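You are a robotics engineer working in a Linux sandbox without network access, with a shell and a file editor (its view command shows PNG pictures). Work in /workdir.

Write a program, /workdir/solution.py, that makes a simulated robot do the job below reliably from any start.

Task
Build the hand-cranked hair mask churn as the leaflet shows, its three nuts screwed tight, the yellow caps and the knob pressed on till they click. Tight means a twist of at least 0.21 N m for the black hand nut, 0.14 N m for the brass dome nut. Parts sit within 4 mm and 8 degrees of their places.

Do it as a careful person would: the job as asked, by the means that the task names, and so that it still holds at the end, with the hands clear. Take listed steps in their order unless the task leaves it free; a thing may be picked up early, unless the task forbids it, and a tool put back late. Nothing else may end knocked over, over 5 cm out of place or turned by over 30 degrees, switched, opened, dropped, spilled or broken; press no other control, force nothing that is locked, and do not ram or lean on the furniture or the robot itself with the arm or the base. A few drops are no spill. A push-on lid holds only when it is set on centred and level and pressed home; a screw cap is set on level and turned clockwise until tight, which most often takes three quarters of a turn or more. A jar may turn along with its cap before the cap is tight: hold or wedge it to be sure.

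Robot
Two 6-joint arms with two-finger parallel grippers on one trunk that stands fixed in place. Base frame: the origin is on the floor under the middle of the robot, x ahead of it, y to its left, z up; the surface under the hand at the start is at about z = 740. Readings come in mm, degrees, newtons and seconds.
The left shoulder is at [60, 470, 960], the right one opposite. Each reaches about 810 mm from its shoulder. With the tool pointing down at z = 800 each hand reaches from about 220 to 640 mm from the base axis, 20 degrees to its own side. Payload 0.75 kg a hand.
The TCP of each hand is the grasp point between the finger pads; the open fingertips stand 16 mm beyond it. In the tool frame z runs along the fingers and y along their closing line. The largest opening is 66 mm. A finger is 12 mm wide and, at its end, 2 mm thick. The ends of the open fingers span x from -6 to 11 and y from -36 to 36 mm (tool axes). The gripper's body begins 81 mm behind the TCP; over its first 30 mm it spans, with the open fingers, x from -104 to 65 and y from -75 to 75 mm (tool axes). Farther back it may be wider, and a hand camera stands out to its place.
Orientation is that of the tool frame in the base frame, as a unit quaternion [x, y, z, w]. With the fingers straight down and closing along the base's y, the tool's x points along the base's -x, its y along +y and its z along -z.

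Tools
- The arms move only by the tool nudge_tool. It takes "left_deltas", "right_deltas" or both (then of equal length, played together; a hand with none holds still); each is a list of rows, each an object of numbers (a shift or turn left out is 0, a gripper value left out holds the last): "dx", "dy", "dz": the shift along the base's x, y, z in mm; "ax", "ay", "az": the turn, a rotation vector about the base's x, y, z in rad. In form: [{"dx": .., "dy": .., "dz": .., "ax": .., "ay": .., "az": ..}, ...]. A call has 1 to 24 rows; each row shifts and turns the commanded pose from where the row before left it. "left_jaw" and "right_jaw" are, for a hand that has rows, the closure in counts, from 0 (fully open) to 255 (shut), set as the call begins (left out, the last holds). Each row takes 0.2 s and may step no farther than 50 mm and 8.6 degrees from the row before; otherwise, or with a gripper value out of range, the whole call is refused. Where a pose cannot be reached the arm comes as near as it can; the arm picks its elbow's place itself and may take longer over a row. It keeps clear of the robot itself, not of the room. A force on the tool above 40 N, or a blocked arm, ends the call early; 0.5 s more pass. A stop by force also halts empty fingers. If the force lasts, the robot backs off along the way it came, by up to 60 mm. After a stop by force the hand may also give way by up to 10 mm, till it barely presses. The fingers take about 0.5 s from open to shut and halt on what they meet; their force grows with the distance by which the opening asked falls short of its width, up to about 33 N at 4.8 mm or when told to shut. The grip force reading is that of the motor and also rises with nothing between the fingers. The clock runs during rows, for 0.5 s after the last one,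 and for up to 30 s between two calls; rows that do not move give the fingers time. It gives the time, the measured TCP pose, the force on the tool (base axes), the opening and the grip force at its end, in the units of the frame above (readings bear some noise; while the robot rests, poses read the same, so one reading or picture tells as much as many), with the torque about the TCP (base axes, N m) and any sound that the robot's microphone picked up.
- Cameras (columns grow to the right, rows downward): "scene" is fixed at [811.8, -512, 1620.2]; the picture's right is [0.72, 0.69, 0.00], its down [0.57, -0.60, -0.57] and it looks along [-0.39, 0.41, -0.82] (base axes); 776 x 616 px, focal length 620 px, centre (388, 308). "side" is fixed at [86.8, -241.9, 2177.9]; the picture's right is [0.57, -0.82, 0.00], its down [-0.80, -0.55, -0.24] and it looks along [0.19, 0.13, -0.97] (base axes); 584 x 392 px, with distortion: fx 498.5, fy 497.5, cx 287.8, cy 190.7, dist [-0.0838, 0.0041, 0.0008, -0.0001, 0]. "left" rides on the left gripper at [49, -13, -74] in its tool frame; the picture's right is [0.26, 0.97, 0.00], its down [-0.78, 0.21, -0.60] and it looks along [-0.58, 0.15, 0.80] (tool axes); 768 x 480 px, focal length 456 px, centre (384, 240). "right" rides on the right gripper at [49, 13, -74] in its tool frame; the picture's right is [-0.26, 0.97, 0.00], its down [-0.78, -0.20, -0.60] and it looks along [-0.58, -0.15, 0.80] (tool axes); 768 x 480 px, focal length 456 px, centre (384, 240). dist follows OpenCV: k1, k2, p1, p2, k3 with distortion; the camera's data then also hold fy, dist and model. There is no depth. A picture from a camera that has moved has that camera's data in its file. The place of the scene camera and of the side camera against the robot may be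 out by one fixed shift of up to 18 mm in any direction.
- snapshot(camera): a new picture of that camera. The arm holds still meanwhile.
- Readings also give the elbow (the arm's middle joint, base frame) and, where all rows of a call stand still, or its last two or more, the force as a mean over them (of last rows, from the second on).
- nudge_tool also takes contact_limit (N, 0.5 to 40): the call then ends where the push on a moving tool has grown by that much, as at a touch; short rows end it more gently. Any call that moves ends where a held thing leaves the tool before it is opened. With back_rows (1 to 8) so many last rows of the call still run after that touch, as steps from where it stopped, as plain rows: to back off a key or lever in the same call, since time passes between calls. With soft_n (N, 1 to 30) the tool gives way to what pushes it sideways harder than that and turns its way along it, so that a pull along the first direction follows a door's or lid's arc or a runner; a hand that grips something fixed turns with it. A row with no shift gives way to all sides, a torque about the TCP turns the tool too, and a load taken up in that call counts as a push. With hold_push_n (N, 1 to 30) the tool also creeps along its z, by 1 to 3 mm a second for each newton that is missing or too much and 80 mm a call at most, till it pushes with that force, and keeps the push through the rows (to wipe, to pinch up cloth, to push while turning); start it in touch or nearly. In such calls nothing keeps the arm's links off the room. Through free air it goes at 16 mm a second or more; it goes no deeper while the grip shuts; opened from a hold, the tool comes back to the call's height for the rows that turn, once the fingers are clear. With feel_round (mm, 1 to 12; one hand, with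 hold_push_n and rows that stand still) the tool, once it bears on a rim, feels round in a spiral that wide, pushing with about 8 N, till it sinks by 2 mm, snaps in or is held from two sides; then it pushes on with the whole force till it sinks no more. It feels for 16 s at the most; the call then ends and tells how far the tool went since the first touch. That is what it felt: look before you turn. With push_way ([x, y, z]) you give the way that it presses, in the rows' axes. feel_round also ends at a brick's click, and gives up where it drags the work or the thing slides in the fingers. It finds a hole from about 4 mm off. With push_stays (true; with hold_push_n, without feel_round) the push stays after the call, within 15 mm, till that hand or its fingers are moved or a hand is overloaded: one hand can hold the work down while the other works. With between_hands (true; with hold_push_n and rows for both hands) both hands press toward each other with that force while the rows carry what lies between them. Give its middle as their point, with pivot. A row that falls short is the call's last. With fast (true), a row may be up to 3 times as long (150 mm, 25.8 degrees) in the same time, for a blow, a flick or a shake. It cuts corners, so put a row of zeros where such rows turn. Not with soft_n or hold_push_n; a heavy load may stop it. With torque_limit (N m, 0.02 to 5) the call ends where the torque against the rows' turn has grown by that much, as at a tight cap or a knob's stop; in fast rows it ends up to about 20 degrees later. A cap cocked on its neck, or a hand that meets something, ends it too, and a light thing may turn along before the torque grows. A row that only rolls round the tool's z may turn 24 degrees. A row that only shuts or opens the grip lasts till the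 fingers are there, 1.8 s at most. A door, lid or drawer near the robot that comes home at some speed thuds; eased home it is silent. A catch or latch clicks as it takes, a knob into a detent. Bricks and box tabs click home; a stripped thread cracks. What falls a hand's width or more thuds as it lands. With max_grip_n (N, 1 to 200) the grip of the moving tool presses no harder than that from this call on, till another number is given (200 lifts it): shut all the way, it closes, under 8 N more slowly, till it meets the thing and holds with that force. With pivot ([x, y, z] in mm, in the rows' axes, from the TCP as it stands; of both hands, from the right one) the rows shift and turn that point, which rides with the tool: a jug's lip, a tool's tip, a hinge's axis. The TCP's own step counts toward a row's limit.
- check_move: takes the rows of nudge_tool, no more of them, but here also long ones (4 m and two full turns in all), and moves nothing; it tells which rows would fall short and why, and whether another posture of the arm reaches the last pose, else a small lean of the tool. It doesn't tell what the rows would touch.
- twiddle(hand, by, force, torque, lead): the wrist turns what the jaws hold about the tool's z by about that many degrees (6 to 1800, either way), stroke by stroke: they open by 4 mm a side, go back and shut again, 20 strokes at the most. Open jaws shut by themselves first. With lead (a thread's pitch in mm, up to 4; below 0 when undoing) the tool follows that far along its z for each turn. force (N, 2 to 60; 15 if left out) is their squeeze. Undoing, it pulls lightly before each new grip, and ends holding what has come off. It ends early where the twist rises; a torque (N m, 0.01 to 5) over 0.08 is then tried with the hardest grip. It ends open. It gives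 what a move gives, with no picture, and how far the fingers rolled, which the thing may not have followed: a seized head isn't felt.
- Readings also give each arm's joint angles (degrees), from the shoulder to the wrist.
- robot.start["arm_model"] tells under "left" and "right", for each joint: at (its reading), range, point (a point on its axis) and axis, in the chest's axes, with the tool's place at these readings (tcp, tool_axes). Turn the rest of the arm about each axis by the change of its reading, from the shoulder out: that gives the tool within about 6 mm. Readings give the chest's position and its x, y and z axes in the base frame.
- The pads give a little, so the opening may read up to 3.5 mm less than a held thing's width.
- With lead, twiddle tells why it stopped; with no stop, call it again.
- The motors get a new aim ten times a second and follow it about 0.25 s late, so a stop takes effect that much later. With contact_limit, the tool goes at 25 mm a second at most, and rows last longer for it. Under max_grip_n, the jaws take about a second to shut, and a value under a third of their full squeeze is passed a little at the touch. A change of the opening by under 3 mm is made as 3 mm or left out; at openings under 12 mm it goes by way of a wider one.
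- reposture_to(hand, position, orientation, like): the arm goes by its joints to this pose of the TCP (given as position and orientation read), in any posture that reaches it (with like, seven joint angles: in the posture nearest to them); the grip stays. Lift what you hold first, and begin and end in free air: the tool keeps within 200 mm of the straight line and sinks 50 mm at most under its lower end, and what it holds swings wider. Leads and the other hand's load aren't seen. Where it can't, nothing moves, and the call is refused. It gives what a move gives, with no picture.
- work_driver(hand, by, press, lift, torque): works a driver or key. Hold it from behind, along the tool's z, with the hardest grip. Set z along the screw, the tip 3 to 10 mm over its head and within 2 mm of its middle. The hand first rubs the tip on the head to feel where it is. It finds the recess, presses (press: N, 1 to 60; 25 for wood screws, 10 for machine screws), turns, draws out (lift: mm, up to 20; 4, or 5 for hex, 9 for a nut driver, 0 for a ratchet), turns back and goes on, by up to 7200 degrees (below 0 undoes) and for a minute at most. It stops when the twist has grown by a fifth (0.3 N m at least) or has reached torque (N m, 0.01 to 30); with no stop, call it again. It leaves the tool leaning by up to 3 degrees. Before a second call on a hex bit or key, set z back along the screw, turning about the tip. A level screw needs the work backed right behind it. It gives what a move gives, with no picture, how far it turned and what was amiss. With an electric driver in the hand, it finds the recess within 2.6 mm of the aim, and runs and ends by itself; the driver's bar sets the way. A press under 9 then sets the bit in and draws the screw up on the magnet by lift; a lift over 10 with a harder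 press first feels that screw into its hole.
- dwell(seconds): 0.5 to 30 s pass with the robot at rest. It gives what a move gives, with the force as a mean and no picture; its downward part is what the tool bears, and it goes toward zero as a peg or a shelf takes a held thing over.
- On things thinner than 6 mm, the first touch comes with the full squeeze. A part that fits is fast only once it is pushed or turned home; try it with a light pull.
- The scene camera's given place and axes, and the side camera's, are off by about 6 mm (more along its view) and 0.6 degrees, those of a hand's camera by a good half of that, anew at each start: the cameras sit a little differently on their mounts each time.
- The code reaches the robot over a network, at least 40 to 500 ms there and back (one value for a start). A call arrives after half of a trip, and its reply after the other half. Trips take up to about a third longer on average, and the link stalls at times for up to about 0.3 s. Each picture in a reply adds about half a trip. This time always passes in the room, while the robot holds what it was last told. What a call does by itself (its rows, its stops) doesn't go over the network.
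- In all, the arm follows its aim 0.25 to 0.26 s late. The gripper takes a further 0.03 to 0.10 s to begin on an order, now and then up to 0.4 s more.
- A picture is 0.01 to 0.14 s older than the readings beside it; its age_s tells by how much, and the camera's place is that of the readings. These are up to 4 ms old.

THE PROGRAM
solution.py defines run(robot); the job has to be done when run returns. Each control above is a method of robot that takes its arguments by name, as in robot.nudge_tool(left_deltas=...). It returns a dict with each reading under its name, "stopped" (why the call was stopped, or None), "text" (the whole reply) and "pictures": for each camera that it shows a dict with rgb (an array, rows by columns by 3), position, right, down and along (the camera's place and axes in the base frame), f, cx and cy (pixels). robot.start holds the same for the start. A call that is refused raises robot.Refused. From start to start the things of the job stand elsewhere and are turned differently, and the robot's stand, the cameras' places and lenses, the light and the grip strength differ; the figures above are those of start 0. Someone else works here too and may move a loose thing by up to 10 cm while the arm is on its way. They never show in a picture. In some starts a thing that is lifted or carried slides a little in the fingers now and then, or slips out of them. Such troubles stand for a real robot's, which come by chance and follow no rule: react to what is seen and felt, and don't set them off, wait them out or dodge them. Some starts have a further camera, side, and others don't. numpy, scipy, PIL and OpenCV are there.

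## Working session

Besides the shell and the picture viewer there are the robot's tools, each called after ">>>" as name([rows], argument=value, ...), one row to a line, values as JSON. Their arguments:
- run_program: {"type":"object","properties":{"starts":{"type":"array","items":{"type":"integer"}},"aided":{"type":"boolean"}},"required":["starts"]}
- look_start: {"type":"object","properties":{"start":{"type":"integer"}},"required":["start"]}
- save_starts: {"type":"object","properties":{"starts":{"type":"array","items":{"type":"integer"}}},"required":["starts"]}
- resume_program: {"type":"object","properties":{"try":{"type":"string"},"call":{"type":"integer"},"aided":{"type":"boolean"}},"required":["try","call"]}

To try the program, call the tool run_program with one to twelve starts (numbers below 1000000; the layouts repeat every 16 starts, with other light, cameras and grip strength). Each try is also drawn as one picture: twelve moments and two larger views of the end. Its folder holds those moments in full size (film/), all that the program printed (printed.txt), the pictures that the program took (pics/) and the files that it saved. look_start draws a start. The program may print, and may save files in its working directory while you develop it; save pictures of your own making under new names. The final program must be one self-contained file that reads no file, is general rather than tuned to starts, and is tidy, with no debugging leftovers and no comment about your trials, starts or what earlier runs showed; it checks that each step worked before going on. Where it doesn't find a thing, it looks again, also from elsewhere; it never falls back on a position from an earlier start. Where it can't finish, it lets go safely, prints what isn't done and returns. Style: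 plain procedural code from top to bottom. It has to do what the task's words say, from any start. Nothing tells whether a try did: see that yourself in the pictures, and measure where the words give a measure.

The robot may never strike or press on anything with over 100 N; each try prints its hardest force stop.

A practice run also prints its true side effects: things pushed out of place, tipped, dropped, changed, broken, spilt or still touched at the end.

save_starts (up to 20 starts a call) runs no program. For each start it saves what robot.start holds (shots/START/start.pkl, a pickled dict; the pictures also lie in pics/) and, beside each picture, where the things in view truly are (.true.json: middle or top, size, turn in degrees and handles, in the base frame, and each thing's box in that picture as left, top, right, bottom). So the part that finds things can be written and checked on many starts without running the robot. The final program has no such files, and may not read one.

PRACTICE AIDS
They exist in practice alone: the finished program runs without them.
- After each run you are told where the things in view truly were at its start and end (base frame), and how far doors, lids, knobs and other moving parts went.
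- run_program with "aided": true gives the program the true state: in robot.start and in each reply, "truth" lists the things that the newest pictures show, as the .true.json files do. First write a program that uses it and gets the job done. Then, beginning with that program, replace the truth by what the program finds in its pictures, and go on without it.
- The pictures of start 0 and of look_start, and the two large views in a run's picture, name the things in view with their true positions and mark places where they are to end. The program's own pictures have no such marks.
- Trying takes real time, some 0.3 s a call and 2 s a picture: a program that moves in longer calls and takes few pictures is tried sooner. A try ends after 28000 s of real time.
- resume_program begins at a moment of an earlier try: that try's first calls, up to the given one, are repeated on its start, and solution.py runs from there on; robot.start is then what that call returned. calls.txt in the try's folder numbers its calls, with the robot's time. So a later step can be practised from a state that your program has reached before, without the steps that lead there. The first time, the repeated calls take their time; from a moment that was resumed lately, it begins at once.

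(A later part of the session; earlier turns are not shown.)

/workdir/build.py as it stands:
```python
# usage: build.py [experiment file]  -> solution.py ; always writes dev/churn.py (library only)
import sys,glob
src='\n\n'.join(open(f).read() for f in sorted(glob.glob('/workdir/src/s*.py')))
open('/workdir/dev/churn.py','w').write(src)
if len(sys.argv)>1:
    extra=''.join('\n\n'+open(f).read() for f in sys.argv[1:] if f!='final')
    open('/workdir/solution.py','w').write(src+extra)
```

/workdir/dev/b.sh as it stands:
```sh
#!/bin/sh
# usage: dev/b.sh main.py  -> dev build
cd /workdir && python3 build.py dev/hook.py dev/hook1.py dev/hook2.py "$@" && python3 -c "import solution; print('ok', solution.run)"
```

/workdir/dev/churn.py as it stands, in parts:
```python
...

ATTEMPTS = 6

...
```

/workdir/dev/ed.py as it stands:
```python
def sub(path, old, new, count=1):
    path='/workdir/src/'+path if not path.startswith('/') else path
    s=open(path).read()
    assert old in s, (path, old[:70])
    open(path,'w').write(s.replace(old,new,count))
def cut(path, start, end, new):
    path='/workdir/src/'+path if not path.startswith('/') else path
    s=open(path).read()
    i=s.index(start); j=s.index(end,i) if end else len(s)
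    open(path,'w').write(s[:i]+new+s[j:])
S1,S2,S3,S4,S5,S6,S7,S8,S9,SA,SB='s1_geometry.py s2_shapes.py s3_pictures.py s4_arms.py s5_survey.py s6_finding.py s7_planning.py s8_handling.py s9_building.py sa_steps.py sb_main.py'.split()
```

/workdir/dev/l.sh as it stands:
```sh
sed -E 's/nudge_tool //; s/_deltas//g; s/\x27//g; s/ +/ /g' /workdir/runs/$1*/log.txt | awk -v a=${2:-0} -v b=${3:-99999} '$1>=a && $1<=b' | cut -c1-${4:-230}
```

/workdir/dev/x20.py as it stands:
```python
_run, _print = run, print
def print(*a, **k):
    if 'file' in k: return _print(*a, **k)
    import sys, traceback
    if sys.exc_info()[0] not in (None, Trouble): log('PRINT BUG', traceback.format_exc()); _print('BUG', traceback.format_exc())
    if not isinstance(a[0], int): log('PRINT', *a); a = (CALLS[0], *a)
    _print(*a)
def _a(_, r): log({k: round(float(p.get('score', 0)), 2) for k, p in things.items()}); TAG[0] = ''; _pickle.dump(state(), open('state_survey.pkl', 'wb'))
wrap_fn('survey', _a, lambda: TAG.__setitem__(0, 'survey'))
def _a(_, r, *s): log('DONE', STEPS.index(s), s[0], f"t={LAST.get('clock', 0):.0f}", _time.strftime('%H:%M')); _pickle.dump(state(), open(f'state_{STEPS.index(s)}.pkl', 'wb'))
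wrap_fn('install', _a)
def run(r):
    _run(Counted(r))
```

```bash
cd /workdir; sed -n 1,140p src/s7*.py
```

```text
# ---------------------------------------------------------------- planning

def block(low, high, step=11.):
    axes = [np.linspace(a, b, int((b - a) / step) + 2) for a, b in zip(low, high)]
    points = np.stack(np.meshgrid(*axes), -1).reshape(-1, 3)
    return points[((points == low) | (points == high)).any(1)]


def wireframe(corners, step):
    return np.vstack([np.linspace(a, b, int(norm(b - a) / step) + 2) for i, a in enumerate(corners) for b in corners[:i]])


def thinned(points, cell):
    return points[np.unique(np.round(points / cell), axis=0, return_index=True)[1]]


BODY = thinned(np.vstack([block([-24, -75, -115], [24, 75, -81]), block([-35, -35, -240], [35, 35, -81]),
                          block([-104, -28, -135], [-30, 28, -84]), block([24, -25, -98], [66, 25, -70])]), 8)
CLAW = np.vstack([FINGER, thinned(wireframe(FINGER, 2), 4), thinned(wireframe(KNUCKLE, 4), 8)])
MAP_CORNER, MAP_CELL = np.array([0., -800.]), 2.
MAP = np.stack(np.meshgrid(np.arange(450), np.arange(800), indexing='ij'), -1) * MAP_CELL + MAP_CORNER
# The ribs and pegs of the mat, on which parts are laid out.
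HOLDERS = kind('holders', 'mat', [solid(box(8, 58, u, 103), 0, 8) for u in (-90, 90)] +
               [solid(circle(4, u, v), 0, 30) for u, v in ((200, 28), (275, 28), (350, 48), (350, 113))])
# The front edge (x, z) of the shelf that carries the arms, and the balls round the hand (centre, radius) that have to clear it.
SHELF, GUARDS = (144, 834), np.array([[0, 38, -55, 81], [0, -38, -55, 81], [-144, 0, -110, 35], [0, 0, -118, 108]])
REACH = 588.
TILTS = np.r_[-170:-50:10, -50:90:5, 90:181:10]
PARK = {hand: pose(DOWN, [290, 400 * side, 1040]) for hand, side in SIDE.items()}
# Where a kind is gripped: x, y, height of the fingertips, how far they reach past its axis, width, step of the closing direction.
HOLDS = {'base': [(x, 0, z, 6, 8, 15) for x in (105, -105) for z in (40, 70, 95, 110.5)],
         'pot': [(0, y, 42, 10, 3, 15) for y in (52.5, -52.5)],
         'bar': [(x, 0, z, 9, 6, 15) for z in (22, 26) for x in (20, -20)],
         'paddle': [(0, 0, 62, 8, 12, 15)],
         'sleeve': [(0, 0, 58, 10, 20, 15)],
         'bridge': [(x, 0, z, 6, 50, 180) for z in (-2, 1) for x in (-5, -15, 5, 15)],
         'nut': [(0, 0, z, 5, 29, 15) for z in (4, 6)],
         'collar': [(0, 0, z, 3, 24, 15) for z in (1, 3)],
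         'bush': [(0, 0, z, 3, 28, 15) for z in (7, 9)],
         'gear': [(0, 0, z, 4, 47, 36) for z in (2, 4)],
         'cap': [(0, 0, z, 5, 18, 15) for z in (2, 4)],
         'big gear': [(0, 0, 16, 8, 24, 15)],
         'crank': [(0, 0, z, 4, 32, 15) for z in (1, 3)],
         'knob': [(0, 0, 12, 6, 22, 15)],
         'dome nut': [(0, 0, z, 6, 24, 15) for z in (3, 6)]}
failed_grips = []


def grasps(name, tilts):
    """The tool's poses in a part's frame at which it can be gripped, and a cost for each. A tilt above 0 lowers the camera."""
    found, costs = [], []
    for x, y, low, past, _, step in HOLDS[name]:
        yaws = np.arange(0, 360, step) + 90 * (name == 'gear')
        tilt, yaw = (a.ravel() * DEG for a in np.meshgrid(tilts, yaws))
        R = rot_y(-tilt) @ DOWN
        rise, tall = past * np.abs(np.cos(tilt)) + 5 * np.abs(np.sin(tilt)), KINDS[name]['height']
        centre = np.outer(np.where((np.abs(tilt) > 100 * DEG) & (tall < 20), tall - rise - 1.5, low + rise), UP) + [0, y, 0]
        found.append(pose(rot_z(yaw), [x, 0, 0]) @ pose(R, centre - R @ [3 * ('nut' not in name), 0, 15.5 - past]))
        costs.append(np.abs(tilt / DEG - 12) / 30 + .5 * (low > HOLDS[name][0][2]) + np.abs(x - HOLDS[name][0][0]) / 30 * (name == 'bridge'))
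    return np.vstack(found), np.concatenate(costs)


def opening(name):
    return min(max(HOLDS[name][0][4] + 12, 18), 59)


def cells(points):
    index = np.round((points[..., :2] - MAP_CORNER) / MAP_CELL).astype(int)
    return np.clip(index[..., 0], 0, MAP.shape[0] - 1), np.clip(index[..., 1], 0, MAP.shape[1] - 1)


def heights(parts):
    """A map of the heights of the table, the leaflet, the wall and some parts."""
    if 'mat' not in things:
        return np.full(MAP.shape[:2], MAT + 122, np.float32)
    x, y = np.moveaxis(MAP - things['mat']['T'][:2, 3], -1, 0)
    H = np.where((x > 260) | (x < -230), TABLE + 50, floor(MAP))
    H = np.where((x > 195) & (np.abs(y) < 270), TABLE + 30 + 1.3 * (x - 195), H)
    H = np.float32(np.where(y < -622, 2000, np.where(MAP[..., 0] < SHELF[0] + 30, SHELF[1] + 30, H)))
    shapes = []
    for part in (*parts, dict(HOLDERS, T=things['mat']['T'])):
        for s in part['solids'] * (part['name'] != 'mat'):
            points = apply(part['T'], np.array(s['rod']) if 'rod' in s else at_levels(s['outline']['p'][::2], s['z0'], s['z1']))
            shapes.append((points[:, 2].max(), points, 'rod' in s or any(hole.get('r', 0) > 30 for hole in s['holes'])))
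    drawn = np.zeros_like(H)
    for top, points, hollow in sorted(shapes, key=lambda shape: shape[0]):
        hull = cv2.convexHull(np.int32((points[:, 1::-1] - MAP_CORNER[::-1]) / MAP_CELL * 16))
        if hollow:
            cv2.polylines(drawn, [hull], True, top, 1, shift=4)
        else:
            cv2.fillConvexPoly(drawn, hull, top, shift=4)
    return np.maximum(H, drawn)


def grown(H, margin):
    size = 2 * round(margin / MAP_CELL) + 1
    return cv2.dilate(H, cv2.getStructuringElement(cv2.MORPH_ELLIPSE, (size, size)))


def headroom(H, T, points):
    """For each pose, how far the lowest of some points that ride with it lies above a map of heights."""
    W = apply(T, points)
    return (W[..., 2] - H[cells(W)]).min(-1)


def outreach(hand, T):
    """How far an arm's wrist lies from its shoulder at tool poses."""
    return norm(apply(inverse(arms[hand]['stand']) @ T, [0, 0, -HAND]) - SHOULDER[hand])


def strain(hand, T, reach=REACH):
    """How awkward tool poses are for an arm; infinite where it cannot take them."""
    q, wrist = joints_for(hand, T) / DEG, outreach(hand, T)
    clear = (norm(np.maximum(apply(T, GUARDS[:, :3])[..., ::2] - SHELF, 0)) > GUARDS[:, 3]).all(-1)
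    able = (clear & (wrist < reach) & (wrist > 230) & (q[..., 1] < 67) & (q[..., 2] < 160) & (np.abs(q[..., 3]) < 115) &
            (q[..., 4] > 14) & (q[..., 4] < 118) & (np.abs(q[..., 5]) < 162) & (T[..., 2, 2] < -.05))
    cost = ((np.maximum(wrist - 535, 0) / 35) ** 2 + (q[..., 3] / 70) ** 2 + (q[..., 5] / 110) ** 2 +
            (np.maximum(45 - q[..., 4], 0) / 20) ** 2)
    return np.where(able, cost, np.inf)


def grip_costs(hand, T, part, others, rise):
    """What it costs to grip a part among others with the tool at each of the poses T, and to go up from there by rise."""
    _, first, same = np.unique(np.round(T.reshape(-1, 16) @ np.sqrt(np.arange(16)), 5), return_index=True, return_inverse=True)
    T = T[first]
    cost = np.maximum(strain(hand, T), strain(hand, shifted(T, UP * rise), REACH + 8) - 1.5)
    for failed in failed_grips:
        cost += 3 * (norm(T[:, :3, 3] - failed[:3, 3]) < 25) * ((T[:, :3, :3] * failed[:3, :3]).sum((1, 2)) > 2.7)
    able = np.flatnonzero(np.isfinite(cost))
    fingers = np.vstack(finger_corners(CLAW, opening(part['name'])))
    around, every = heights(others), heights([*others, part])
    for H, points, least, penalty in ((grown(every, 2), fingers, 0, np.inf), (grown(every, 8), BODY, 5, np.inf),
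                                      (grown(around, 5), fingers, -.1, 1.), (grown(around, 16), BODY, 14, .7)):
        for batch in np.array_split(able, len(able) // 400 + 1):
            cost[batch] += np.where(headroom(H, T[batch], points) < least, penalty, 0)
        able = able[np.isfinite(cost[able])]
    return cost[same]


def apart(key):
```

```bash
cd /workdir; export OMP_NUM_THREADS=1; cat > /tmp/e.py <<'EOF'
import sys; sys.path.insert(0,'/workdir/dev')
from ed import *
sub(S7,"'bush': [(0, 0, z, 3, 28, 15)","'bush': [(0, 0, z, 6, 28, 15)")
sub(S7,"'collar': [(0, 0, z, 3, 24, 15)","'collar': [(0, 0, z, 5, 24, 15)")
sub(SB,"ATTEMPTS = 6","ATTEMPTS = 9")
EOF
python3 /tmp/e.py && python3 build.py && cd dev && (python3 t_dry.py 1 2 6 > /tmp/d1.txt 2>&1 & python3 t_dry.py 10 8 13 > /tmp/d2.txt 2>&1; wait); cat /tmp/d1.txt /tmp/d2.txt | cut -c1-900
```

```text
1 1 [] 46 {'rows': 4002, 'calls': 572, 'strokes': 6} [458,-26,90] pot:L15 <<claw -57 line_up<close_in<slide_base<slide_>> bar:L20 pad:L25 pad:L20 sle:L5 sle:R10 sle:L10 [458,74,90] bri:L15 nut:R-0 nut:L-0 [453,14,90] nut:R-0 col:R15 bus:L20 bus:L10 gea:R-35 gea:R10 gea:L15 cap:R25 cap:R50 big:R20 cra:R20 [453,-66,90] dom:R-0 kno:R50
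2 2 [] 37 {'rows': 3723, 'calls': 545, 'strokes': 12} [460,-22,90] pot:L20 bar:L25 pad:L25 pad:L20 sle:L5 sle:R10 sle:L5 bri:L35 nut:R20 nut:L-0 nut:R-30 nut:R-0 col:R-30 bus:L25 bus:L20 gea:R15 gea:R20 cap:R20 cap:R30 big:R10 cra:R15 [452,-66,90] dom:R-0 kno:R50
6 5 [] 36 {'rows': 4072, 'calls': 568, 'strokes': 18} [462,-24,90] pot:L20 bar:L20 pad:L30 pad:L20 <<claw -7 travel<close_in<pick<pick_>> sle:L5 sle:R10 sle:L10 bri:L35 nut:R5 nut:L-0 nut:R-35 nut:R-0 col:R10 bus:L30 bus:L-30 gea:R15 gea:R10 gea:L20 cap:R20 cap:R30 big:R15 [457,72,90] cra:R25 [457,-72,90] dom:R-0 kno:R50
10 9 [] 28 {'rows': 3442, 'calls': 506, 'strokes': 6} [424,-39,90] pot:L15 bar:L20 pad:L25 pad:L15 sle:L-0 sle:R10 sle:L5 bri:R25 nut:R-15 nut:L-0 <<claw -5 line_up<close_in<pick<pick_>> nut:R-0 col:R40 bus:L25 bus:L15 gea:R10 gea:R15 cap:R15 cap:R20 big:R10 cra:R10 dom:R-0 kno:R50
8 7 [] 63 {'rows': 4185, 'calls': 596, 'strokes': 12} [508,-40,90] pot:L25 bar:L30 pad:L35 pad:L30 sle:L10 sle:R10 sle:L20 bri:R25 [508,24,100] nut:R-0 nut:L-0 [504,-45,90] nut:R-35 nut:R-0 <<claw -2 go<nudge<close_in<tighten>> col:R25 bus:R35 bus:L30 gea:R15 gea:R-30 cap:R25 cap:R30 big:R15 big:R20 cra:R20 [500,-129,90] dom:R-0 kno:R75 kno:R50
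13 13 [] 47 {'rows': 4346, 'calls': 601, 'strokes': 18} [463,42,-90] pot:L15 bar:L20 pad:L20 <<claw -8 travel<close_in<pick<pick_>> pad:L20 <<claw -3 line_up<close_in<pick<pick_>> sle:L5 sle:L-0 sle:R15 [463,70,-90] bri:L5 <<claw -2 line_up<close_in<pick<pick_>> [459,10,-90] nut:R-0 nut:R-10 nut:L-0 col:R35 bus:L-35 bus:R-40 <<claw -2 line_up<close_in<pick<pick_>> gea:R25 gea:R20 cap:R25 cap:R20 big:R10 big:L20 cra:R35 [460,70,-90] dom:R-0 dom:L-0 kno:R50
```

```bash
cd /workdir; cat build.py; sed -n 1,30p src/s1*.py; sed -n 140,290p src/s7*.py; cat src/s9*.py
```

```text
# usage: build.py [experiment file]  -> solution.py ; always writes dev/churn.py (library only)
import sys,glob
src='\n\n'.join(open(f).read() for f in sorted(glob.glob('/workdir/src/s*.py')))
open('/workdir/dev/churn.py','w').write(src)
if len(sys.argv)>1:
    extra=''.join('\n\n'+open(f).read() for f in sys.argv[1:] if f!='final')
    open('/workdir/solution.py','w').write(src+extra)
"""Builds the hand-cranked hair mask churn with two arms and their hand cameras.

Lengths are in mm, angles in radians unless a name says degrees. A pose is a 4x4 matrix. A part's frame has its origin in the
middle of its underside and z up; the frame of the base, whose x runs towards the ring, is also that of the whole churn.
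"""
import cv2
import numpy as np
from scipy.spatial.transform import Rotation

DEG = np.pi / 180
UP = np.array([0., 0., 1.])
link = None


class Trouble(Exception):
    """A step did not work out."""


# ---------------------------------------------------------------- geometry

def rot(a, i, j):
    """The turn by one angle or many that takes axis i towards axis j."""
    R = np.zeros(np.shape(a) + (3, 3)) + np.eye(3)
    R[..., i, i] = R[..., j, j] = np.cos(a)
    R[..., j, i], R[..., i, j] = np.sin(a), -np.sin(a)
    return R


def rot_y(a):
    return rot(a, 2, 0)
def apart(key):
    return [part for name, part in things.items() if name != key]


def turned(T, period):
    """The poses that look like T for a part with this period."""
    return T @ pose(rot_z(np.arange(0, 360, period or 15) * DEG), np.zeros(3))


def plan_grip(key, start, goals, rise, tilts=TILTS):
    """The cost, hand and grasp that best take a part from its pose start to one of some goals, and that goal."""
    part, best = things[key], (np.inf,)
    G, own = grasps(part['name'], tilts)
    for hand in SIDE:
        cost = own + grip_costs(hand, start @ G, dict(part, T=start), apart(key), 50)
        able = np.flatnonzero(np.isfinite(cost))
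        if len(able):
            T = (goals[:, None] @ G[able]).reshape(-1, 4, 4)
            total = cost[able] + 1.5 * grip_costs(hand, T, dict(part, T=goals[0]), apart(key), rise).reshape(len(goals), -1)
            i, j = np.unravel_index(total.argmin(), total.shape)
            best = min(best, (total[i, j], hand, G[able[j]], goals[i]), key=lambda plan: plan[0])
    return best


def outer_points(hand, width=0):
    """Points on the outside of a hand, opened at least to a width, and of what it holds, in the tool's frame."""
    arm = arms[hand]
    points = [BODY, *finger_corners(CLAW[::3], max(arm['width'], width))]
    if arm['held']:
        points.append(apply(arm['grip'], thinned(np.vstack([things[arm['held']]['skin'] * [1, k, 1] for k in (1, .6, .2)]), 4)))
    return np.vstack(points)


def drawn_in(hand, T, distance):
    return shifted(T, distance * unit((SHOULDER[hand] - T[:3, 3]) * [1, 1, 0]))


def ways(hand, start, end):
    """The ways between two poses, the shortest first: how far they rise at either end, and the poses that they pass between."""
    found = []
    for up, down in np.ndindex(7, 7):
        excess = (up > 0) * max(outreach(hand, shifted(start, UP * up * 25)) - REACH - 8, 0)
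        ends = [drawn_in(hand, shifted(start, UP * up * 25), 1.2 * excess), shifted(end, UP * down * 25)]
        top = max(T[2, 3] for T in ends)
        near = [drawn_in(hand, shifted(T, UP * (top - T[2, 3])), 120) for T in ends]
        able = np.isfinite(strain(hand, np.array(ends + near), REACH + 9)) | [up == 0, down == 0, False, False]
        found += [(up + down + excess + cost, up, down, [ends[0], *detour, ends[1]]) for cost, detour, usable in (
            (0, [], True), (4, near[:1], able[2]), (4, near[1:], able[3]), (5, [shifted(PARK[hand], [70, -200 * SIDE[hand], 0])], True),
            (7, near, able[2] and able[3])) if usable and able[0] and able[1]]
    return [way[1:] for way in sorted(found, key=lambda way: way[0])]


def clearest_way(hand, T, points):
    """The shortest way to a pose on which some points of a hand keep well clear of everything, or else the clearest way."""
    tops, choice = heights(apart(arms[hand]['held'])), ways(hand, arms[hand]['T'], T)
    for margin in (14, 6, 0):
        H, best = grown(tops, margin), (0, None)
        for way in choice:
            q = joints_for(hand, np.array(way[2]))
            samples = np.vstack([np.linspace(a, b, int(np.abs(b - a).max() / (2.5 * DEG)) + 2) for a, b in zip(q, q[1:])])
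            room = headroom(H, np.array([tool_at(hand, sample) for sample in samples]), points).min()
            if room > 16:
                return way
            best = max(best, (room, way), key=lambda found: found[0])
        if best[1]:
            return best[1]
    raise Trouble(f'the {hand} hand has no clear way')


def travel(hand, T, jaw=None):
    """Takes a hand, with what it holds, to a pose: up, across where that clears everything, and straight down."""
    held = arms[hand]['held']
    up, down, poses = clearest_way(hand, T, outer_points(hand, jaw or 0))
    if up:
        go(hand, poses[0], pace=20)
    follow({hand: joints_for(hand, np.array(poses[1:]))}, pace=24 if held else 36, rest=1, jaw=None if held else jaw)
    if down:
        follow({hand: [joints_for(hand, poses[-1]), *straight(hand, poses[-1], T)]}, pace=20, rest=1)


def park(hand):
    if norm(arms[hand]['T'][:3, 3] - PARK[hand][:3, 3]) > 15:
        travel(hand, PARK[hand])


def other(hand):
    return 'left' if hand == 'right' else 'right'


def sighting(hand, point, yaw, distance, least):
    """The pose, leaning by least degrees or what the reach asks, from which a hand's camera sees a point from about a distance."""
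    outwards = unit(np.r_[point[:2] - SHOULDER[hand][:2], 0])
    R = np.array([turn(np.cross(outwards, UP) * tilt * DEG) for tilt in range(least, 60, 5)]) @ rot_z(-SIDE[hand] * yaw * DEG) @ DOWN
    H = grown(heights(list(things.values())), 14)
    for more in (0, 30, 60):
        T = pose(R, point - R @ apply(MOUNT[hand], (distance + more) * unit(np.array([0, -.2, 1]))))
        able = np.flatnonzero((strain(hand, T) < 4) & (headroom(H, T, outer_points(hand, 66)) > 16))
        if len(able):
            return T[able[0]]
    return None


def in_sight(hand, T, points):
    """Which of some points a hand's camera would see from each of the poses T, past the fingers, the held part and the churn."""
    arm = arms[hand]
    view = dict(T=arm['mount'], tool=np.eye(4), f=456, centre=np.array([384, 240]), image=np.zeros((480, 768)))
    mask_fingers(view, arm['width'] if arm['held'] else 66)
    near = [part for part in apart(arm['held']) if part.get('seat') is not None and norm(middle(part) - points[0]) < 160]
    framed = np.array([in_picture(view, project(view, local)) for local in apply(inverse(T), points)])
    shown = framed.copy()
    for tool, seen in zip(T, shown):
        for part in near + [dict(things[arm['held']], T=tool @ arm['grip'])] if arm['held'] else near:
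            back = inverse(part['T'])
            seen &= ~hidden(part['solids'], apply(back, points), apply(back @ tool, arm['mount'][:3, 3]))
    return framed, shown


def vantage(hand, near, point, radius):
    """The pose, close to near and turned like it if that will do, from which a hand's camera best sees what lies round a point."""
    arm, H = arms[hand], grown(heights(apart(arms[hand]['held'])), 14)
    rays = unit(np.array([(u, v, 1) for u in (0, -.2, .2, -.4, .4) for v in (-.1, -.25)]))
    distances = np.repeat(np.arange(110, 260, 20.) + radius, len(rays))
    rim = circle(radius)['p'][::3]
    points = np.vstack([point + np.c_[rim, np.ones(len(rim))], np.r_[point[:2], max(point[2] - 50, MAT)]])
    tipping, best = np.cross(unit(np.r_[point[:2] - SHOULDER[hand][:2], 0]), UP), (np.inf, 0, None)
    for turning, yaw, tip in sorted((np.hypot(yaw, 1.5 * tip), yaw, tip) for yaw in range(-90, 91, 30) for tip in range(-30, 31, 15)):
        R = turn(tipping * tip * DEG) @ rot_z(yaw * DEG) @ near[:3, :3]
        T = pose(R, point - apply(arm['mount'], np.tile(rays, (8, 1)) * distances[:, None]) @ R.T)
        able = np.flatnonzero((headroom(H, T, outer_points(hand, 66 * (not arm['held']))) > 16) & np.isfinite(strain(hand, T)))
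        if len(able):
            framed, shown = in_sight(hand, T[able], points)
            shares = shown[:, :-1].mean(1)
            costs = (distances[able] + 250 * (1 - shares) - 70 * framed[:, -1] + 3 * (able % len(rays)) +
                     .5 * norm(T[able, :3, 3] - near[:3, 3]) + turning / 2 + 200 * (shares < .6))
            best = min(best, (costs.min(), shares[costs.argmin()], T[able[costs.argmin()]]), key=lambda found: found[0])
        if best[1] >= .6:
            break
    if best[2] is None:
        raise Trouble(f'the {hand} hand has no place to look from')
    return best[2]


def close_views(hand, near, point, radius):
    """One view after another of what lies round a point: first from near, then from either side."""
    for spin in (0, -35, 35):
        travel(hand, vantage(hand, twist(np.r_[0, 0, 0, UP * spin * DEG], point) @ near, point, radius), jaw=66)
        yield look(hand)
# ---------------------------------------------------------------- moving the churn within reach

STUD_TOPS, AXLE_TOP = [(-105, 0, 120), (105, 0, 120)], (-45, 0, 171)


def stretch(T, points, hands):
    """For poses of the base, the longest way from the nearest shoulder to the wrist of an upright hand over one of some points."""
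    wrists = apply(T, np.array(points) + [0, 0, HAND + 20])
    return np.min([norm(wrists - SHOULDER[hand]) for hand in hands], 0).max(-1)


def between(A, B, share):
    return twist(share * untwist(B @ inverse(A), A[:3, 3]), A[:3, 3]) @ A


def base_site(points, hands):
    """The pose to which the base can be slid, clear of the loose parts, that brings some of its points best within reach."""
    T = things['base']['T']
    H = grown(heights([part for key, part in things.items() if key not in built()]), 6)
    if 'bridge' not in built():
        H = np.maximum(H, heights([dict(things['bridge'], solids=[solid(box(130, 82), 0, 8)])]))
    blocked = ((H > MAT + 1) | (floor(MAP) < MAT)) & (np.abs((MAP - T[:2, 3]) @ T[:2, :2]) > [127, 67]).any(-1)
    sole = thinned(block([-125, -65, 0], [125, 65, 0], 9), 1)
    askew = wrap(heading(T) - heading(things['mat']['T']), np.pi)
    turns = [0, -askew / 2, -askew, -askew - 10 * DEG, -askew + 10 * DEG]
    moves = np.stack(np.meshgrid(np.arange(-120, 41, 4.), np.arange(-300, 301, 4.), turns), -1).reshape(-1, 3)

    def along(moves, t):
        return pose(rot_z(heading(T) + t * moves[:, 2]), T[:3, 3] + t * moves * [1, 1, 0])

    ends = along(moves, 1)
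    far = np.max([np.minimum(*(stretch(ends, [top], [hand]) for top in STUD_TOPS)) for hand in SIDE], 0)
    cost = np.maximum(stretch(ends, points, hands), 562) + .2 * np.maximum(far - 650, 0)
    moves = moves[np.argsort(cost + .03 * norm(moves[:, :2]) + 40 * np.abs(askew + moves[:, 2]))]
    for batch in np.array_split(moves, len(moves) // 500):
        for t in np.linspace(1, 0, 12, endpoint=False):
            batch = batch[~blocked[cells(apply(along(batch, t), sole))].any(1)]
        if len(batch):
            return along(batch, 1)[0]
    return T


def plan_slide(goal):
    """What it costs to slide the base to a goal, and for each hand the part and the grasp: a stud, or the nut on it."""
    start, total, grips = things['base']['T'], 0, {}
    for hand, side in SIDE.items():
        stud = max(apply(start, STUD_TOPS), key=lambda point: side * point[1])
        key = next((key for key in ('nut', 'nut 2') if key in built() and norm(middle(things[key]) - stud) < 20), 'base')
        G, own = grasps(things[key]['name'], np.arange(-10, 51, 5))
        T = things[key]['T'] @ G
        cost = own + np.where(norm(T[:, :2, 3] - stud[:2]) < 30, 0, np.inf) + grip_costs(hand, T, things[key], apart(key), 40)
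        move_churn(goal @ inverse(start))
        cost += grip_costs(hand, things[key]['T'] @ G, things[key], apart(key), 40)
        move_churn(start @ inverse(goal))
        total += cost.min() / 4
        grips[hand] = key, G[cost.argmin()]
    return total, grips


def carry_base(stages):
    """Lifts the base, which both hands hold, off the mat, takes it through stages of motions, and sets it down."""
    tools, lag = {hand: arms[hand]['T'] for hand in SIDE}, dict(left=7 * UP, right=7 * UP)
    for motions in stages:
        for _ in range(3):
            aims = {hand: shifted(motions @ tools[hand], 13 * UP) for hand in SIDE}
            through = follow({hand: joints_for(hand, shifted(aims[hand], lag[hand])) for hand in SIDE}, rest=2, touching=True, may_stop=True)
            miss = {hand: (aims[hand][-1] - arms[hand]['T'])[:3, 3] for hand in SIDE}
            if not through or max(map(norm, miss.values())) < 3:
                break
            motions, lag = motions[-1:], {hand: lag[hand] + .7 * miss[hand] for hand in SIDE}
    ends = {hand: shifted(arms[hand]['T'], UP * (tools[hand] - arms[hand]['T'])[2, 3]) for hand in SIDE}
    follow({hand: [joints_for(hand, ends[hand])] for hand in SIDE}, pace=3, rest=1, may_stop=True)
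    return tools


def slide_base(goal):
    """Moves the base to a goal with both hands."""
    cost, grips = plan_slide(goal)
    if cost == np.inf:
        raise Trouble('the base cannot be gripped')
    park('right')
    for hand, (key, grasp) in grips.items():
        T = things[key]['T'] @ grasp
        travel(hand, vantage(hand, T, T[:3, 3], 20), jaw=66)
        need_churn(look(hand))
        close_in(hand, things[key]['T'] @ grasp, opening(things[key]['name']))
    send({hand: [row([0])] for hand in SIDE}, jaw=0, max_grip_n=200)
    if any(abs(arms[hand]['width'] + 1 - HOLDS[things[key]['name']][0][4]) > 3.2 for hand, (key, _) in grips.items()):
        raise Trouble('the base is not between the fingers')
    start = things['base']['T']
    count = int(norm(apply(goal, STUD_TOPS) - apply(start, STUD_TOPS)).max() / 6) + 2
    motions = np.array([between(start, goal, k / count) @ inverse(start) for k in range(count + 1)])
    tools = carry_base([motions[:1], motions[1:]])
    was, now = (np.array([T[:3, 3] * [1, 1, 0] for T in poses]) for poses in (tools.values(), [arms[hand]['T'] for hand in SIDE]))
    angle = np.arctan2(*(now[0] - now[1])[1::-1]) - np.arctan2(*(was[0] - was[1])[1::-1])
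    move_churn(twist(np.r_[(now - was).mean(0), UP * angle], was.mean(0)))
    for hand, (key, _) in grips.items():
        set_jaw(hand, opening(things[key]['name']) + 6)
    for hand in SIDE:
        T = arms[hand]['T']
        travel(hand, vantage(hand, T, T[:3, 3], 20), jaw=66)
        check_churn(look(hand))
```

```bash
cd /workdir; export OMP_NUM_THREADS=1; sh dev/b.sh dev/x20.py && rm -rf dev/src_053 && cp -r src dev/src_053
```

```text
ok <function run at 0x7f85a0700900>
```

>>> run_program(starts=[49,73])

```text
start 49: the program ran to its end; ended at 2215 s after 1105 calls; force stops 0; side effects: none; picture: runs/053_start49/film.png
truly, at the start (base frame, mm): churn base middle [493.0, 10.0, 808.0], turned -90.0 degrees; enamel pot middle [550.0, 232.0, 783.0], turned -90.0 degrees; pivot bar middle [435.0, 402.0, 768.0], turned -178.0 degrees; wire paddle middle [447.0, 187.0, 800.0], turned -49.0 degrees; black sleeve middle [408.0, 360.0, 789.0], turned -90.0 degrees; brass bush middle [369.0, 225.0, 755.0], turned 34.0 degrees; small gear middle [587.0, -359.0, 754.0], turned 159.0 degrees; wire paddle middle [615.0, 427.0, 792.0], turned -40.0 degrees; black sleeve middle [343.0, 360.0, 789.0], turned -90.0 degrees; brass bush middle [417.0, 298.0, 755.0], turned 119.0 degrees; small gear middle [457.0, -399.0, 752.0], turned -47.0 degrees; green bridge middle [353.0, 10.0, 791.0], turned -90.0 degrees; steel collar middle [484.0, -195.0, 752.0], turned 77.0 degrees; big gear middle [583.0, -204.0, 770.0], turned 151.0 degrees; crank arm middle [403.0, -195.0, 761.0], turned -90.0 degrees; yellow shaft cap middle [324.0, -403.0, 749.0], turned -4.0 degrees
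truly, at the end (base frame, mm): churn base middle [450.0, -65.0, 808.0], turned -90.0 degrees; enamel pot middle [450.0, -40.0, 801.0], turned -120.0 degrees; pivot bar middle [449.0, -40.0, 790.0], turned -91.0 degrees; wire paddle middle [449.0, -20.0, 834.0], turned -88.0 degrees; black sleeve middle [451.0, -171.0, 807.0], turned -163.0 degrees; brass bush middle [449.0, -60.0, 856.0], turned 104.0 degrees; small gear middle [450.0, -60.0, 870.0], turned -177.0 degrees; wire paddle middle [449.0, -60.0, 834.0], turned -90.0 degrees; black sleeve middle [450.0, 39.0, 807.0], turned -110.0 degrees; brass bush middle [449.0, -20.0, 856.0], turned 138.0 degrees; small gear middle [449.0, -21.0, 870.0], turned 91.0 degrees; green bridge middle [450.0, -65.0, 883.0], turned -90.0 degrees; steel collar middle [450.0, -110.0, 860.0], turned 61.0 degrees; big gear middle [450.0, -110.0, 886.0], turned 90.0 degrees; crank arm middle [430.0, -110.0, 911.0], turned -180.0 degrees; yellow shaft cap middle [449.0, -20.0, 883.0], turned 153.0 degrees
886 Trouble: the crank has slipped out of the right hand.
901 found crank 0.67 [ 395.1 -183.   761.1] tilt 0 was [ 398.4 -193.6  799.7]
973 Trouble: the dome nut has slipped out of the right hand.
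987 found dome nut 0.86 [ 480.9 -273.6  755.8] tilt 3 was [ 479.3 -258.5  797.9]
1105 The churn is built.

start 73: the program ran to its end; ended at 2057 s after 1074 calls; force stops 1, the hardest at 40 N; side effects: none; picture: runs/053_start73/film.png
truly, at the start (base frame, mm): churn base middle [454.0, -31.0, 808.0], turned -81.0 degrees; enamel pot middle [500.0, 182.0, 783.0], turned -90.0 degrees; pivot bar middle [408.0, 389.0, 760.0], turned -173.0 degrees; wire paddle middle [358.0, 148.0, 800.0], turned 158.0 degrees; black sleeve middle [358.0, 310.0, 789.0], turned -90.0 degrees; brass bush middle [268.0, 145.0, 755.0], turned 126.0 degrees; small gear middle [552.0, -413.0, 754.0], turned -64.0 degrees; wire paddle middle [499.0, 386.0, 792.0], turned 111.0 degrees; black sleeve middle [293.0, 310.0, 789.0], turned -90.0 degrees; brass bush middle [417.0, 295.0, 755.0], turned -87.0 degrees; small gear middle [485.0, -325.0, 754.0], turned -170.0 degrees; green bridge middle [314.0, -14.0, 791.0], turned -96.0 degrees; steel collar middle [575.0, -249.0, 749.0], turned 78.0 degrees; big gear middle [508.0, -245.0, 770.0], turned -90.0 degrees; crank arm middle [357.0, -234.0, 761.0], turned 96.0 degrees; yellow shaft cap middle [376.0, -426.0, 755.0], turned 135.0 degrees
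truly, at the end (base frame, mm): churn base middle [414.0, -38.0, 808.0], turned -93.0 degrees; enamel pot middle [415.0, -13.0, 801.0], turned -134.0 degrees; pivot bar middle [415.0, -13.0, 790.0], turned -93.0 degrees; wire paddle middle [414.0, -33.0, 834.0], turned 91.0 degrees; black sleeve middle [409.0, -143.0, 807.0], turned -145.0 degrees; brass bush middle [416.0, 7.0, 856.0], turned -155.0 degrees; small gear middle [416.0, 6.0, 870.0], turned -91.0 degrees; wire paddle middle [416.0, 7.0, 834.0], turned 89.0 degrees; black sleeve middle [419.0, 67.0, 807.0], turned -109.0 degrees; brass bush middle [414.0, -33.0, 856.0], turned -25.0 degrees; small gear middle [414.0, -33.0, 870.0], turned 176.0 degrees; green bridge middle [414.0, -37.0, 883.0], turned -93.0 degrees; steel collar middle [412.0, -83.0, 860.0], turned 159.0 degrees; big gear middle [412.0, -82.0, 886.0], turned 87.0 degrees; crank arm middle [392.0, -81.0, 911.0], turned 177.0 degrees; yellow shaft cap middle [414.0, -33.0, 883.0], turned 77.0 degrees
937 Trouble: the right hand was stopped on its way.
1074 The churn is built.
```

```bash
cd /workdir; for r in 053_start49 053_start73; do echo $r; grep -E "heard|torque_limit': 0.(3|22)" runs/$r/log.txt | cut -c1-170; grep -E "DONE|PRINT|slid" runs/$r/log.txt | cut -c1-100 | tr '\n' ';'; echo; done; sh dev/l.sh 053_start73 915 960 230
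```

```text
053_start49
458   nudge_tool {'left_deltas': 24, 'torque_limit': 0.3} t=912 l p=[454.8 179.5 878.4] F=[-2.5  1.5  0.3] w=28.7 g=32.9 stopped in row 14 (left hand): the torque grew by
565   nudge_tool {'right_deltas': 24, 'torque_limit': 0.3} t=1126 r p=[452.8 -92.2 878.5] F=[4.4 3.4 1.2] w=29.0 g=33.0 stopped in row 10 (right hand): the torque grew by
798   nudge_tool {'right_deltas': 10} t=1576 r p=[449.7  15.3 898. ] F=[ 4.5  5.8 25.1] w=16.8 g=33.1  heard: snap
830   nudge_tool {'right_deltas': 11} t=1646 r p=[441.8  57.7 895.9] F=[ 3.8  4.5 27.5] w=16.8 g=33.2  heard: snap
1065   nudge_tool {'right_deltas': 24, 'torque_limit': 0.22} t=2137 r p=[ 450.4 -106.2  933.2] F=[4.4 3.2 4.7] w=22.6 g=33.0 stopped in row 12 (right hand): the torque gr
1095   nudge_tool {'right_deltas': 8} t=2196 r p=[ 405.1 -108.4  930.8] F=[ 2.6  2.2 25.3] w=20.9 g=33.2  heard: snap
73 slid [489.7  10.3 747.8] [457.7 -25.7 747.8] [454.  -26.7 747.8] 570 588;105 DONE 0 pot t=224 05:29;141 DONE 1 bar t=293 05:31;171 DONE 2 paddle t=351 05:32;203 DONE 3 paddle t=409 05:34;268 DONE 4 sleeve t=534 05:37;310 DONE 5 sleeve t=606 05:40;334 slid [455.1 -26.6 747.3] [455.1  73.4 747.3] [452.3  77.2 747.4] 603 614;374 DONE 6 bridge t=731 05:45;462 DONE 7 nut t=916 05:53;487 slid [451.2  77.3 748.2] [455.2  13.3 748.2] [450.8   9.4 747.1] 556 611;569 DONE 8 nut t=1130 06:03;606 DONE 9 collar t=1192 06:06;633 DONE 10 bush t=1246 06:07;678 DONE 11 bush t=1323 06:10;714 DONE 12 gear t=1398 06:13;767 DONE 13 gear t=1505 06:16;803 DONE 14 cap t=1581 06:19;836 DONE 15 cap t=1655 06:21;875 DONE 16 big gear t=1736 06:25;886 PRINT Trouble: the crank has slipped out of the right hand.;935 DONE 17 crank t=1874 06:28;963 slid [450.    9.6 747.4] [450.  -62.4 747.4] [447.5 -65.6 747.6] 593 558;973 PRINT Trouble: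 the dome nut has slipped out of the right hand.;1068 DONE 18 dome nut t=2139 06:38;1102 DONE 19 knob t=2205 06:41;1105 PRINT The churn is built.;
053_start73
479   nudge_tool {'left_deltas': 24, 'torque_limit': 0.3} t=947 l p=[472.8 198.9 878.1] F=[ 0.7 -1.9  1.2] w=27.5 g=33.3 stopped in row 12 (left hand): the torque grew by
584   nudge_tool {'right_deltas': 24, 'torque_limit': 0.3} t=1151 r p=[448.5 -85.4 878.7] F=[2.6 3.5 4.3] w=28.5 g=33.2 stopped in row 9 (right hand): the torque grew by 
781   nudge_tool {'right_deltas': 10} t=1522 r p=[442.5  22.7 896.6] F=[ 9.1 11.  25.9] w=17.0 g=32.8  heard: snap
815   nudge_tool {'right_deltas': 11} t=1586 r p=[442.1  63.5 897.7] F=[ 8.5 11.  28.3] w=16.8 g=32.8  heard: snap
1034   nudge_tool {'right_deltas': 24, 'torque_limit': 0.22} t=1991 r p=[410.8 -77.3 927.4] F=[1.  2.2 2. ] w=22.5 g=32.6 stopped in row 10 (right hand): the torque grew 
1062   nudge_tool {'right_deltas': 8} t=2038 r p=[363.3 -75.3 924.4] F=[ 5.   3.7 22.6] w=21.0 g=33.3  heard: snap
69 slid [449.1 -31.1 748. ] [425.1 -39.1 748. ] [420.5 -40.3 748.2] 557 558;100 DONE 0 pot t=218 05:29;136 DONE 1 bar t=292 05:31;173 DONE 2 paddle t=366 05:33;209 DONE 3 paddle t=438 05:36;267 DONE 4 sleeve t=538 05:39;303 DONE 5 sleeve t=594 05:41;329 slid [421.9 -38.6 747. ] [457.9  93.4 747. ] [454.1  97.7 748. ] 610 595;386 DONE 6 bridge t=753 05:46;483 DONE 7 nut t=950 05:54;510 slid [450.2 101.  747.9] [450.2  17.  747.9] [444.9  15.  748.1] 555 611;588 DONE 8 nut t=1155 06:04;616 DONE 9 collar t=1202 06:05;648 DONE 10 bush t=1262 06:07;674 DONE 11 bush t=1304 06:09;701 DONE 12 gear t=1360 06:11;753 DONE 13 gear t=1465 06:13;787 DONE 14 cap t=1528 06:16;821 DONE 15 cap t=1593 06:18;861 DONE 16 big gear t=1661 06:21;890 DONE 17 crank t=1712 06:22;918 slid [444.5  14.4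 747.9] [416.5 -29.6 747.9] [412.3 -30.8 748.2] 546 559;937 PRINT Trouble: the right hand was stopped on its way.;1037 DONE 18 dome nut t=1993 06:34;1072 DONE 19 knob t=2048 06:37;1074 PRINT The churn is built.;
915 churn True (np.float64(0.55), 826) [-0.7 0.9 0.6] [0. 0. 0.] z 0.7
916 {right: 4} t=1761 r p=[ 419.9 -131.5 926.1] F=[ 0.3 0.3 -3. ] w=46.8 g=0.1 
917 {right: 4, right_jaw: 0} t=1762 r p=[ 402.2 -138.7 910.1] F=[ 5.5 5.3 -1.4] w=65.8 g=0.0 
918 churn True (np.float64(0.59), 713) [-0.8 -0.5 -0.5] [-0.1 0.1 0. ] z 0.2
918 slid [444.5 14.4 747.9] [416.5 -29.6 747.9] [412.3 -30.8 748.2] 546 559
918 plan dome nut [412.3 -30.8] 1.8 [(right, np.float64(1.8), tilt, 0, array([412.3, -75.5, 910.3]))]
919 {left: 21} t=1767 l p=[ 298.2 402.1 1042.1] F=[ 3.7 -1.9 -0.5] w=65.8 g=0.1 
920 {right: 17, right_jaw: 0} t=1771 r p=[ 314.4 -351. 811. ] F=[ 3.4 1.7 -2.6] w=65.8 g=0.0 
921 {right: 4} t=1773 r p=[ 316.1 -350.9 785.3] F=[1.1 0.6 3.1] w=65.8 g=0.0 
922 part dome nut True 0.82 [0.2 0.4 0.6] [-0. 0.2 -0. ] at [-321.9 87.5 -0.8] tool [-11.3 -2.5 36.7]
922 wrong way dome nut -0.11 1
923 {right: 2, right_jaw: 116} t=1774 r p=[ 327.8 -348.3 789.5] F=[-3.5 -0.5 1. ] w=35.8 g=0.1 
924 {right: 7} t=1776 r p=[ 327.1 -349.4 774.6] F=[-0.9 -0.4 1.7] w=35.8 g=0.2 
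925 {right: 2} t=1777 r p=[ 326.6 -349.1 768.5] F=[1.6 1. 2.4] w=35.8 g=0.1 
926 {right: 1, max_grip_n: 200, right_jaw: 255} t=1778 r p=[ 326.5 -349. 768.3] F=[-1.8 -1. 5.8] w=22.5 g=33.1 
927 {right: 6} t=1780 r p=[ 327.4 -348.4 808.7] F=[-0.8 -0.3 -3.8] w=22.5 g=33.2 
928 {right: 8} t=1782 r p=[ 328.2 -348.7 884. ] F=[ 0.1 0. -4.5] w=22.5 g=33.4 
929 {right: 24} t=1787 r p=[424. -88.6 965.2] F=[-5.5 -6.4 -2.3] w=22.5 g=32.9 
930 {right: 8} t=1790 r p=[397.1 -26.9 971.8] F=[-8.2 -9.5 -3.6] w=22.5 g=33.2 
931 {right: 5} t=1791 r p=[399.7 -23.7 952.5] F=[ 9. 13.3 0.6] w=22.5 g=33.0 
932 grip True (np.float64(0.95), 53) [ 0.9 -0. -0.6] [-0. 0.1 0. ]
932 churn True (np.float64(0.68), 483) [ 0.5 0.8 -0.8] [ 0.1 -0.1 0.1] z -0.6
933 {right: 6} t=1794 r p=[417.9 -72.8 962.1] F=[8.2 9.9 0.7] w=22.5 g=32.4 
934 {right: 11} t=1796 r p=[416.4 -69.6 942. ] F=[-2.3 -3.3 -0.6] w=22.5 g=33.5 
935 {right: 12} t=1799 r p=[416.2 -70.9 945.6] F=[-1.8 -2.7 -0.2] w=22.5 g=32.9 
935 hover 17 [-0.2 -0.7 17.4]
936 grip True (np.float64(0.92), 53) [ 0.2 0.1 -0.2] [-0.1 -0.1 -0. ]
936 churn True (np.float64(0.63), 546) [ 0.2 -0.6 0. ] [-0. -0. 0.] z -0.6
936 aimed dome nut right [-0.4 -0.2 17.5] mine [-45.3 0.4 188. ] yaw -75.3 tilt 0.3 | host | cam [-27.6 45. 95.1]
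937 {right: 4} t=1801 r p=[416.2 -70.3 935.9] F=[1.7 2.2 3.5] w=22.5 g=33.2 stopped in row 4 (right hand): the force on the tool passed its limit at 40 N (the readings are from after the stop); the commanded pose is now the measur
937 PRINT Trouble: the right hand was stopped on its way.
938 {right: 3} t=1803 r p=[416.8 -70.9 984.5] F=[-6.3 -7.5 -3.9] w=22.5 g=32.9 
939 {right: 24} t=1808 r p=[ 357.7 -318.2 833.8] F=[ 4.5 2.7 -3.2] w=22.5 g=33.3 
940 {right: 4} t=1810 r p=[ 325.5 -348.3 817.2] F=[ 4.7 2.1 -2.4] w=22.5 g=32.7 
941 {right: 4} t=1811 r p=[ 328.4 -349.8 793.1] F=[0.9 0. 1.9] w=22.5 g=32.9 
942 grip True (np.float64(0.97), 54) [ 0.2 -0.2 0.9] [0.3 0.2 0.1]
943 {right: 11} t=1814 r p=[ 328. -347.8 776.6] F=[-0.2 0.1 1.2] w=22.5 g=33.6 
943 hover 9 [0.8 0.4 8.4]
944 {right: 4} t=1816 r p=[ 328.2 -347.7 769.3] F=[ 0. -0.6 10.1] w=22.5 g=32.4 
945 {right: 3} t=1817 r p=[ 328.4 -347.9 768.7] F=[-3. -2.5 18.6] w=22.5 g=33.1 
945 lower -1 True [1. 0.1 0.4] [-3. -2.5 18.6]
946 {right: 1} t=1817 r p=[ 328.2 -347.9 768.8] F=[0.6 0.4 7.4] w=22.5 g=33.0 
947 {right: 1} t=1818 r p=[ 327.1 -348.5 768.8] F=[1.5 1.4 0.3] w=22.5 g=33.1 
948 {right: 1, right_jaw: 116} t=1819 r p=[ 326.7 -349. 768.5] F=[ 2.7 1.6 -0.8] w=36.5 g=0.1 
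949 {right: 4} t=1821 r p=[ 328.9 -349. 821.9] F=[-1.3 -0.4 -3.7] w=36.5 g=0.0 
950 {right: 17} t=1825 r p=[ 295.1 -399.6 1042. ] F=[ 0.5 0.2 -2.4] w=36.5 g=0.1 
950 plan dome nut [413. -30.6] 1.8 [(right, np.float64(1.8), tilt, 0, array([412.7, -75.6, 909.4]))]
951 {right: 19, right_jaw: 0} t=1829 r p=[ 316. -350.5 786.2] F=[1.9 0.3 2.8] w=66.0 g=0.1 
952 part dome nut True 0.85 [0.7 0.7 0.2] [-0.1 0.1 -0. ] at [-321.9 88.3 0.9] tool [-11.9 -2.2 37.8]
952 wrong way dome nut -0.12 1
953 {right: 2, right_jaw: 116} t=1830 r p=[ 328.8 -349.1 789. ] F=[-3.4 -1.9 0.7] w=36.0 g=0.1 
954 {right: 7} t=1832 r p=[ 326.7 -347.8 775.8] F=[0.8 0.2 2.4] w=36.0 g=0.1 
955 {right: 3} t=1833 r p=[ 325.6 -348.2 766.8] F=[0.3 0.6 1.9] w=36.0 g=0.1 
956 {right: 1, max_grip_n: 200, right_jaw: 255} t=1834 r p=[ 325.1 -348.5 766.5] F=[-1.6 -0.6 2.9] w=22.5 g=33.0 
957 {right: 6} t=1836 r p=[ 326.4 -348.6 805.9] F=[-0.5 -0.1 -4.3] w=22.5 g=33.1 
958 {right: 3} t=1838 r p=[ 326.7 -348.9 858. ] F=[-0.7 -0.4 -4. ] w=22.5 g=33.2 
959 {right: 24} t=1843 r p=[426.4 -93.2 951.4] F=[-6.8 -7.4 -2.4] w=22.5 g=32.9 
960 {right: 9} t=1845 r p=[396.9 -25.3 970.8] F=[-4.9 -7.1 -2.2] w=22.5 g=33.2 
```

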